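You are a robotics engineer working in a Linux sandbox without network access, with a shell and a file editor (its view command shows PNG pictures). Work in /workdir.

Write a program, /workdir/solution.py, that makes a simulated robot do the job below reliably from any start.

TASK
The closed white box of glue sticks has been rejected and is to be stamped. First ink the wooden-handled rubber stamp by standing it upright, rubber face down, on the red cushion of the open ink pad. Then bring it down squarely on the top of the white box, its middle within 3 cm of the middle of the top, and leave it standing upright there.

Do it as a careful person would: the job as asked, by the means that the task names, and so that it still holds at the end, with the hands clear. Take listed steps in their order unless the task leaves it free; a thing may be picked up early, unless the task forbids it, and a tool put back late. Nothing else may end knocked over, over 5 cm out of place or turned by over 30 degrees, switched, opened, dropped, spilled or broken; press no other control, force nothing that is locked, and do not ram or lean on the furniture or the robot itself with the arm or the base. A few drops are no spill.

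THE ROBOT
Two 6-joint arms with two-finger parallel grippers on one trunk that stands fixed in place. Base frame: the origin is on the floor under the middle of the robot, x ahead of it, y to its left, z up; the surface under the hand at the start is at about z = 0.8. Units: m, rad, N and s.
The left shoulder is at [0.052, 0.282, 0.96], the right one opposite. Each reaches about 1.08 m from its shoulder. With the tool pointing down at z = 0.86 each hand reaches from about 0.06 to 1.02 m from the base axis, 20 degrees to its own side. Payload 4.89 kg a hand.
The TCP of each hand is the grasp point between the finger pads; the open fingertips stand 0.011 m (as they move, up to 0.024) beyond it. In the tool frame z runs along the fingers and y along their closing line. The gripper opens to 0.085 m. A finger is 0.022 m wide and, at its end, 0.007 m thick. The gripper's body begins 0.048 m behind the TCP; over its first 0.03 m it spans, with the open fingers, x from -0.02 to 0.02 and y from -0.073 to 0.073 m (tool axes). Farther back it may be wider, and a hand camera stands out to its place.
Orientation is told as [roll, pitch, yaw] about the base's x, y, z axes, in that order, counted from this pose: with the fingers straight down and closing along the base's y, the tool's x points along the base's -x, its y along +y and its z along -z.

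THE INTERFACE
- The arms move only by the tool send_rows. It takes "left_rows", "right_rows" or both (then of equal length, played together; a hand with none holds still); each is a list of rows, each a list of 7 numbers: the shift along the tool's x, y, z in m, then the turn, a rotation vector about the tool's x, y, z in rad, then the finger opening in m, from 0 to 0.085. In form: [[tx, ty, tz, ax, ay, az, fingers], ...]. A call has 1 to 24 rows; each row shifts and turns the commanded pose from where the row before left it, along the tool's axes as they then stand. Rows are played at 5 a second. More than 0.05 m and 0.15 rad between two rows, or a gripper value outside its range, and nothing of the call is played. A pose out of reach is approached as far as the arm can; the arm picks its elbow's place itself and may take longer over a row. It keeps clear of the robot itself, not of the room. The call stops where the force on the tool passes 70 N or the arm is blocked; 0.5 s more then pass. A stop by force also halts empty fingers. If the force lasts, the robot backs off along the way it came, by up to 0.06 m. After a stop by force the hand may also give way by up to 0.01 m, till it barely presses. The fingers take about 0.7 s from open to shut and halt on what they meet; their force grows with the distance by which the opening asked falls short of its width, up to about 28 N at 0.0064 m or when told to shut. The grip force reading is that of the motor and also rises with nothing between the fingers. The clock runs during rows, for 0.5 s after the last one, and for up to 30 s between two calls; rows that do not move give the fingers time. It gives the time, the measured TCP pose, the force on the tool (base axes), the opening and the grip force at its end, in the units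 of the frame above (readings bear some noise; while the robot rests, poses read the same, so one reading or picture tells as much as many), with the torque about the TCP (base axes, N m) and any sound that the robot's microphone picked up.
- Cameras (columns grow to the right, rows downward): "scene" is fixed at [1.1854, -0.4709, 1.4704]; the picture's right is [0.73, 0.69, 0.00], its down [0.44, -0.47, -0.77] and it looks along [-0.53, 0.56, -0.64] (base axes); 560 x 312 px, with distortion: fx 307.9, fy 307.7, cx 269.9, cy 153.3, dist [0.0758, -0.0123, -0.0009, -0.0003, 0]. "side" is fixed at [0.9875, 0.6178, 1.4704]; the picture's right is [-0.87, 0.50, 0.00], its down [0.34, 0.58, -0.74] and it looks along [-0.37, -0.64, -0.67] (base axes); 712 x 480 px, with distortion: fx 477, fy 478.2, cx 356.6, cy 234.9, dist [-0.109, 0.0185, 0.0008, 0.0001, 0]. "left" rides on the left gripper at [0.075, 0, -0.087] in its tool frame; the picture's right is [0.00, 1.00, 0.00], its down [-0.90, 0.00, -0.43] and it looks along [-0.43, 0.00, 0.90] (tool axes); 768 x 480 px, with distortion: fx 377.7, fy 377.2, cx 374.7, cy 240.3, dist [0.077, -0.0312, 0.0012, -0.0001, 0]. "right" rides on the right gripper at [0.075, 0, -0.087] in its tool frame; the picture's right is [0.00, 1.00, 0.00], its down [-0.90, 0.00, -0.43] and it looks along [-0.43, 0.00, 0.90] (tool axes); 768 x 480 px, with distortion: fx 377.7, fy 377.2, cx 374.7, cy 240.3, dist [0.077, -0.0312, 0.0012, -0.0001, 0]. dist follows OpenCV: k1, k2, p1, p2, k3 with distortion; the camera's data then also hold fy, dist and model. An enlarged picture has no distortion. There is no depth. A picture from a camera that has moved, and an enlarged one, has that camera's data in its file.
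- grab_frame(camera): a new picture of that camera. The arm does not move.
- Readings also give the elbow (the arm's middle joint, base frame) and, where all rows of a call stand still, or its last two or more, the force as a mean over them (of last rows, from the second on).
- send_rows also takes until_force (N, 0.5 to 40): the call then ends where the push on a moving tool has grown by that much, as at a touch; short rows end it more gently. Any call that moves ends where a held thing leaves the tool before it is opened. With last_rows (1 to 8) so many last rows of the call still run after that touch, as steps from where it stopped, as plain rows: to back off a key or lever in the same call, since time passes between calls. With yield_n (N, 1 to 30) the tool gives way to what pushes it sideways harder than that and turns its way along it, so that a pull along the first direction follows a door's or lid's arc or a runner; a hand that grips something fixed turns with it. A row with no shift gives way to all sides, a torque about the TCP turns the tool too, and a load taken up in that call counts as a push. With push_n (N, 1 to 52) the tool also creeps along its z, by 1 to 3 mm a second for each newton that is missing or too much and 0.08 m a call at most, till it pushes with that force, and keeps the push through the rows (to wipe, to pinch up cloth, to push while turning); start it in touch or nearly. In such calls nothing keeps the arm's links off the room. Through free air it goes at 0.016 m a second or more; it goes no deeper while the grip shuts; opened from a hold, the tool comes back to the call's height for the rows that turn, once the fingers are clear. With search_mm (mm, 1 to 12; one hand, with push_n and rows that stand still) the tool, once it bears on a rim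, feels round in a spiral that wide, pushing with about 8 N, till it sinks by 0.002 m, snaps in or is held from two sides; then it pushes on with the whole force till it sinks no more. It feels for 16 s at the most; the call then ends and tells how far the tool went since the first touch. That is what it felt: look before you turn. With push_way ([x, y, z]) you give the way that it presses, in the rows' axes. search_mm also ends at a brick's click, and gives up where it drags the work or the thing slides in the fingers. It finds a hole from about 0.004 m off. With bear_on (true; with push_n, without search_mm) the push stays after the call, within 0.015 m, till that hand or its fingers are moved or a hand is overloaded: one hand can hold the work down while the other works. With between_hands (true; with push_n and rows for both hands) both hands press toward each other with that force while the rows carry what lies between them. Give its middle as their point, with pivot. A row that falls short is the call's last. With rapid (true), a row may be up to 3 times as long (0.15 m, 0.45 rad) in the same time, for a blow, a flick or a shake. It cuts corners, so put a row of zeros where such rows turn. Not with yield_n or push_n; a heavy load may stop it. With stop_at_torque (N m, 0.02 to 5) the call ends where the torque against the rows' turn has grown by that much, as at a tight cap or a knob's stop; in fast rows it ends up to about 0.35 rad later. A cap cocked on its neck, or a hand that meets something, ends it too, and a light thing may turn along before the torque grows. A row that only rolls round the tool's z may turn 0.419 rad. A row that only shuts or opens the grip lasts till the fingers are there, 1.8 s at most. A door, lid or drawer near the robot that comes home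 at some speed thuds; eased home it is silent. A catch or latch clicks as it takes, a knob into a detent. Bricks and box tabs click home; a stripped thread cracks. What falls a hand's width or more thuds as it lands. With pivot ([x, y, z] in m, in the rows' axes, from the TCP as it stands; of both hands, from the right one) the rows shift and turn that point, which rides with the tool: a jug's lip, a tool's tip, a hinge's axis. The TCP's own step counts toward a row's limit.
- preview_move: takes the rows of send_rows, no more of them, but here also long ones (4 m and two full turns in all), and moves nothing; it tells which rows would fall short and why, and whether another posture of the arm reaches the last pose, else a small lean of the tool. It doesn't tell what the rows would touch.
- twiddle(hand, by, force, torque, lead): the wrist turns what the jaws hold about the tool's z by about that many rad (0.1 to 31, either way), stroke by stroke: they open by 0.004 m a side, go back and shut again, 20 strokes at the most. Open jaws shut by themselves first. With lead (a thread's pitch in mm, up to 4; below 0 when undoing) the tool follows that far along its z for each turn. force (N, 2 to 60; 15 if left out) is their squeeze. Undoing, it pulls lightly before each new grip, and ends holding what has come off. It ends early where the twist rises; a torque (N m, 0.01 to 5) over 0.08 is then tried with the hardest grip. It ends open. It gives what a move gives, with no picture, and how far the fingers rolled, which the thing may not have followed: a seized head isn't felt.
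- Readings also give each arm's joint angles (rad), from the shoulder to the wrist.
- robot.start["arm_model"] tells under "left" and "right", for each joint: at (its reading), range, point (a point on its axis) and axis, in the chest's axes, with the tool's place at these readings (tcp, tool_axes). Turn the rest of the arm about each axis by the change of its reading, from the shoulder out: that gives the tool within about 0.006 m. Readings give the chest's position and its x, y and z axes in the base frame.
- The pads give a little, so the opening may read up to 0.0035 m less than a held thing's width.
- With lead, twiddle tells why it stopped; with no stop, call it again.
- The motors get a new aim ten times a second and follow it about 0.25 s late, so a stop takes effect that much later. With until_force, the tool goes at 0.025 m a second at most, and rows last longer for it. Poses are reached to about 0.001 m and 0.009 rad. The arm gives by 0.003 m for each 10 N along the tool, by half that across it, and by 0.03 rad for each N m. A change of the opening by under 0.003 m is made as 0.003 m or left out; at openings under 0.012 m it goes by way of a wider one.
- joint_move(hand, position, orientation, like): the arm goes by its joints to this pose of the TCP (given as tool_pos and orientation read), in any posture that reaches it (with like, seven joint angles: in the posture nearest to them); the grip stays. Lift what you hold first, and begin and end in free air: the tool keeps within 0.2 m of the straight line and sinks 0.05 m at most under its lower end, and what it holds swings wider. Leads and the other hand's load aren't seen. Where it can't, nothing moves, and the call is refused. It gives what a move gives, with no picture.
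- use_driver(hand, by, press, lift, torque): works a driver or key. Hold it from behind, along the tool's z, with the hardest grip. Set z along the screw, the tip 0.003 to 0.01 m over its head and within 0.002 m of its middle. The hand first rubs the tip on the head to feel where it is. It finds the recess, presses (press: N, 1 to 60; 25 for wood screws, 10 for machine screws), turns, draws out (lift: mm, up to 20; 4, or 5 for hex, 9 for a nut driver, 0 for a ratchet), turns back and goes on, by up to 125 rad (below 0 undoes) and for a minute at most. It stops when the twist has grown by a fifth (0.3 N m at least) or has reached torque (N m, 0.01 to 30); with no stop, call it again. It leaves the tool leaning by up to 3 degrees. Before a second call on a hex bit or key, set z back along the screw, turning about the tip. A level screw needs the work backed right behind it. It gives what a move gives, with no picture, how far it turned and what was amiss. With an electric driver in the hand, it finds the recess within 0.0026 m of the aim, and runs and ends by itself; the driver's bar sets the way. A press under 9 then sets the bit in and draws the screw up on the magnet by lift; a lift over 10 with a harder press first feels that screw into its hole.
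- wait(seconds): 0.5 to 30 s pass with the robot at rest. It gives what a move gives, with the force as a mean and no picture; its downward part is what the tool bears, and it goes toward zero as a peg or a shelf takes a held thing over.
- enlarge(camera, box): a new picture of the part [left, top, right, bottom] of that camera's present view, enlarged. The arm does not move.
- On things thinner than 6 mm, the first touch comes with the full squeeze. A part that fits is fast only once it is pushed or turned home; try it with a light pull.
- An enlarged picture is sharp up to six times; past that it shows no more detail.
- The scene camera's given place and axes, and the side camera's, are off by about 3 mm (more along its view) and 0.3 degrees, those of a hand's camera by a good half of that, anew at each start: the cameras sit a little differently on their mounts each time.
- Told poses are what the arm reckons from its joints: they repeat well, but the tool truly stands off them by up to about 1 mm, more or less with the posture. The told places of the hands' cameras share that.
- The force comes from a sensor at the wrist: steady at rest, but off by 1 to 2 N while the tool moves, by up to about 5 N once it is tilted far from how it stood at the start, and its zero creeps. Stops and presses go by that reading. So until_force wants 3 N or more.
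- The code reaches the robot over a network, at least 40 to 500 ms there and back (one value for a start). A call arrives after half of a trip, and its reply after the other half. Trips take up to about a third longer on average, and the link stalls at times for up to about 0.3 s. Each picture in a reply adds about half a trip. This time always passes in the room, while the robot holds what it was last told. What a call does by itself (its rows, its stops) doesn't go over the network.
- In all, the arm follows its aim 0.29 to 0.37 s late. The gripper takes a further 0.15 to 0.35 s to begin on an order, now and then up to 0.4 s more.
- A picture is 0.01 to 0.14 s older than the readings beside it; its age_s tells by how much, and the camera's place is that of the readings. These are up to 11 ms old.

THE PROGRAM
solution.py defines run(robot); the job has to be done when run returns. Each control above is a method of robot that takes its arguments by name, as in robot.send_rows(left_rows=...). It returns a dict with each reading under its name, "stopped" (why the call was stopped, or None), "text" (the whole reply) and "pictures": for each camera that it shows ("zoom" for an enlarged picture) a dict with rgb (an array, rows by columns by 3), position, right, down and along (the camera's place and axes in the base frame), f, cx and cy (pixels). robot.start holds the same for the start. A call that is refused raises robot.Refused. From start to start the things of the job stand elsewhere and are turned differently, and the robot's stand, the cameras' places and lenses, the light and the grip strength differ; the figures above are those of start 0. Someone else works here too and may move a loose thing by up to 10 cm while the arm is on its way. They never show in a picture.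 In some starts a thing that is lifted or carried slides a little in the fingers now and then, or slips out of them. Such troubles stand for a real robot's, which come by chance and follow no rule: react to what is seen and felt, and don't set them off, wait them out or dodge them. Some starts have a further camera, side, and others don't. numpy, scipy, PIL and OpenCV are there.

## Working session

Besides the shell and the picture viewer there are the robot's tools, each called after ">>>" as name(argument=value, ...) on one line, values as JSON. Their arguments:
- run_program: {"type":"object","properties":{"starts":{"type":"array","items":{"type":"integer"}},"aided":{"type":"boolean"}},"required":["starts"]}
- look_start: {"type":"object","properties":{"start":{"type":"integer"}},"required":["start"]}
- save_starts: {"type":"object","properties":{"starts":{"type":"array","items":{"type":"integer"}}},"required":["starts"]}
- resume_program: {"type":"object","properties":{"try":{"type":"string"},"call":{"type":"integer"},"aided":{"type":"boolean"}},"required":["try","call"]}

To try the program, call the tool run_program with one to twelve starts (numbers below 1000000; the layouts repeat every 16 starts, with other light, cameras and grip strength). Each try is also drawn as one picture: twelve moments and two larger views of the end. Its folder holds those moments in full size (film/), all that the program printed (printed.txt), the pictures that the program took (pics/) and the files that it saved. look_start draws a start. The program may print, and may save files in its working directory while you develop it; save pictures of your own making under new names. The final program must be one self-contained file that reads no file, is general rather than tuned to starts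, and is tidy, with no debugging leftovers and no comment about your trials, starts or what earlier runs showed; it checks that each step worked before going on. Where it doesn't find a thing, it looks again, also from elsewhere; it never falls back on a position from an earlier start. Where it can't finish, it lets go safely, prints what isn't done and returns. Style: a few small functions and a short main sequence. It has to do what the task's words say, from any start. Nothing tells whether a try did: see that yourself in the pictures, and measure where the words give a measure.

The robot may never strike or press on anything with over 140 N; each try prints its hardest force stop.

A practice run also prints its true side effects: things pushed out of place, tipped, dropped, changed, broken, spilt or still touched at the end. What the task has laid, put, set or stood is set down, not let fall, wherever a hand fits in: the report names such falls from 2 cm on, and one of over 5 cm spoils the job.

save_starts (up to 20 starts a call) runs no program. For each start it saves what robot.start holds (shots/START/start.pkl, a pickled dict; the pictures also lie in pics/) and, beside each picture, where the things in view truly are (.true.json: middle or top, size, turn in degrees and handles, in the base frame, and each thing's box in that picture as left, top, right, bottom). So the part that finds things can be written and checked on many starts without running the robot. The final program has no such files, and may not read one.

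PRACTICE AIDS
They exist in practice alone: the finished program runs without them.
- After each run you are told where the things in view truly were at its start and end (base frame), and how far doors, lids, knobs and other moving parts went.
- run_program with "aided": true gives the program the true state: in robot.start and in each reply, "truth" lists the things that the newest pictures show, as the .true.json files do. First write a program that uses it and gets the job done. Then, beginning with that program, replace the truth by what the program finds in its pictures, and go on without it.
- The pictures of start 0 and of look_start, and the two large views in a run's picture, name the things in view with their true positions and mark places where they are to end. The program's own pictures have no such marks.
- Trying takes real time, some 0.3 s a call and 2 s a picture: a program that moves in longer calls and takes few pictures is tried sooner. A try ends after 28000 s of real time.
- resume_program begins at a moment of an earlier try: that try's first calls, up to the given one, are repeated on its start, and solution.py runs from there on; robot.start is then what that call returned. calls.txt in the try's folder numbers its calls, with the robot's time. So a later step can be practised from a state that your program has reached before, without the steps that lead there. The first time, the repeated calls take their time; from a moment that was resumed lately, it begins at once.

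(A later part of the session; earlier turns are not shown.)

View /workdir/v/c.png

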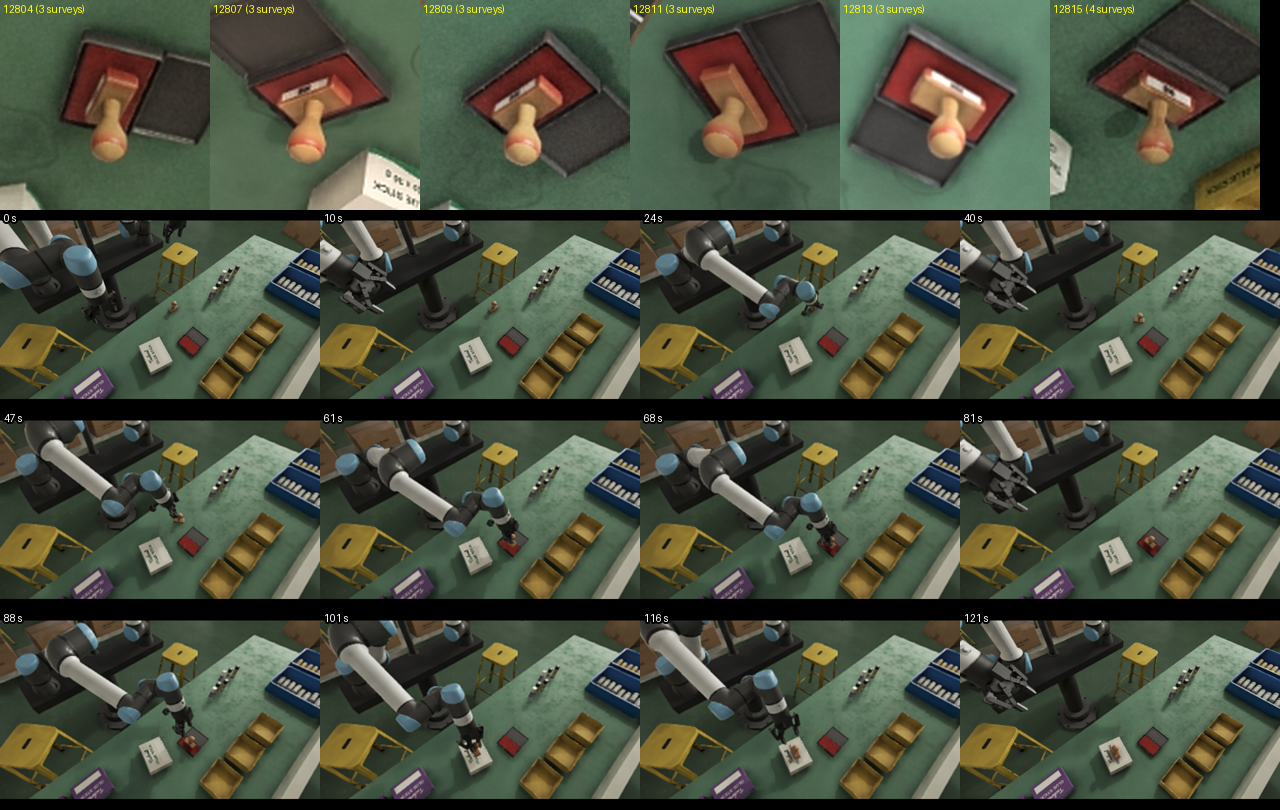

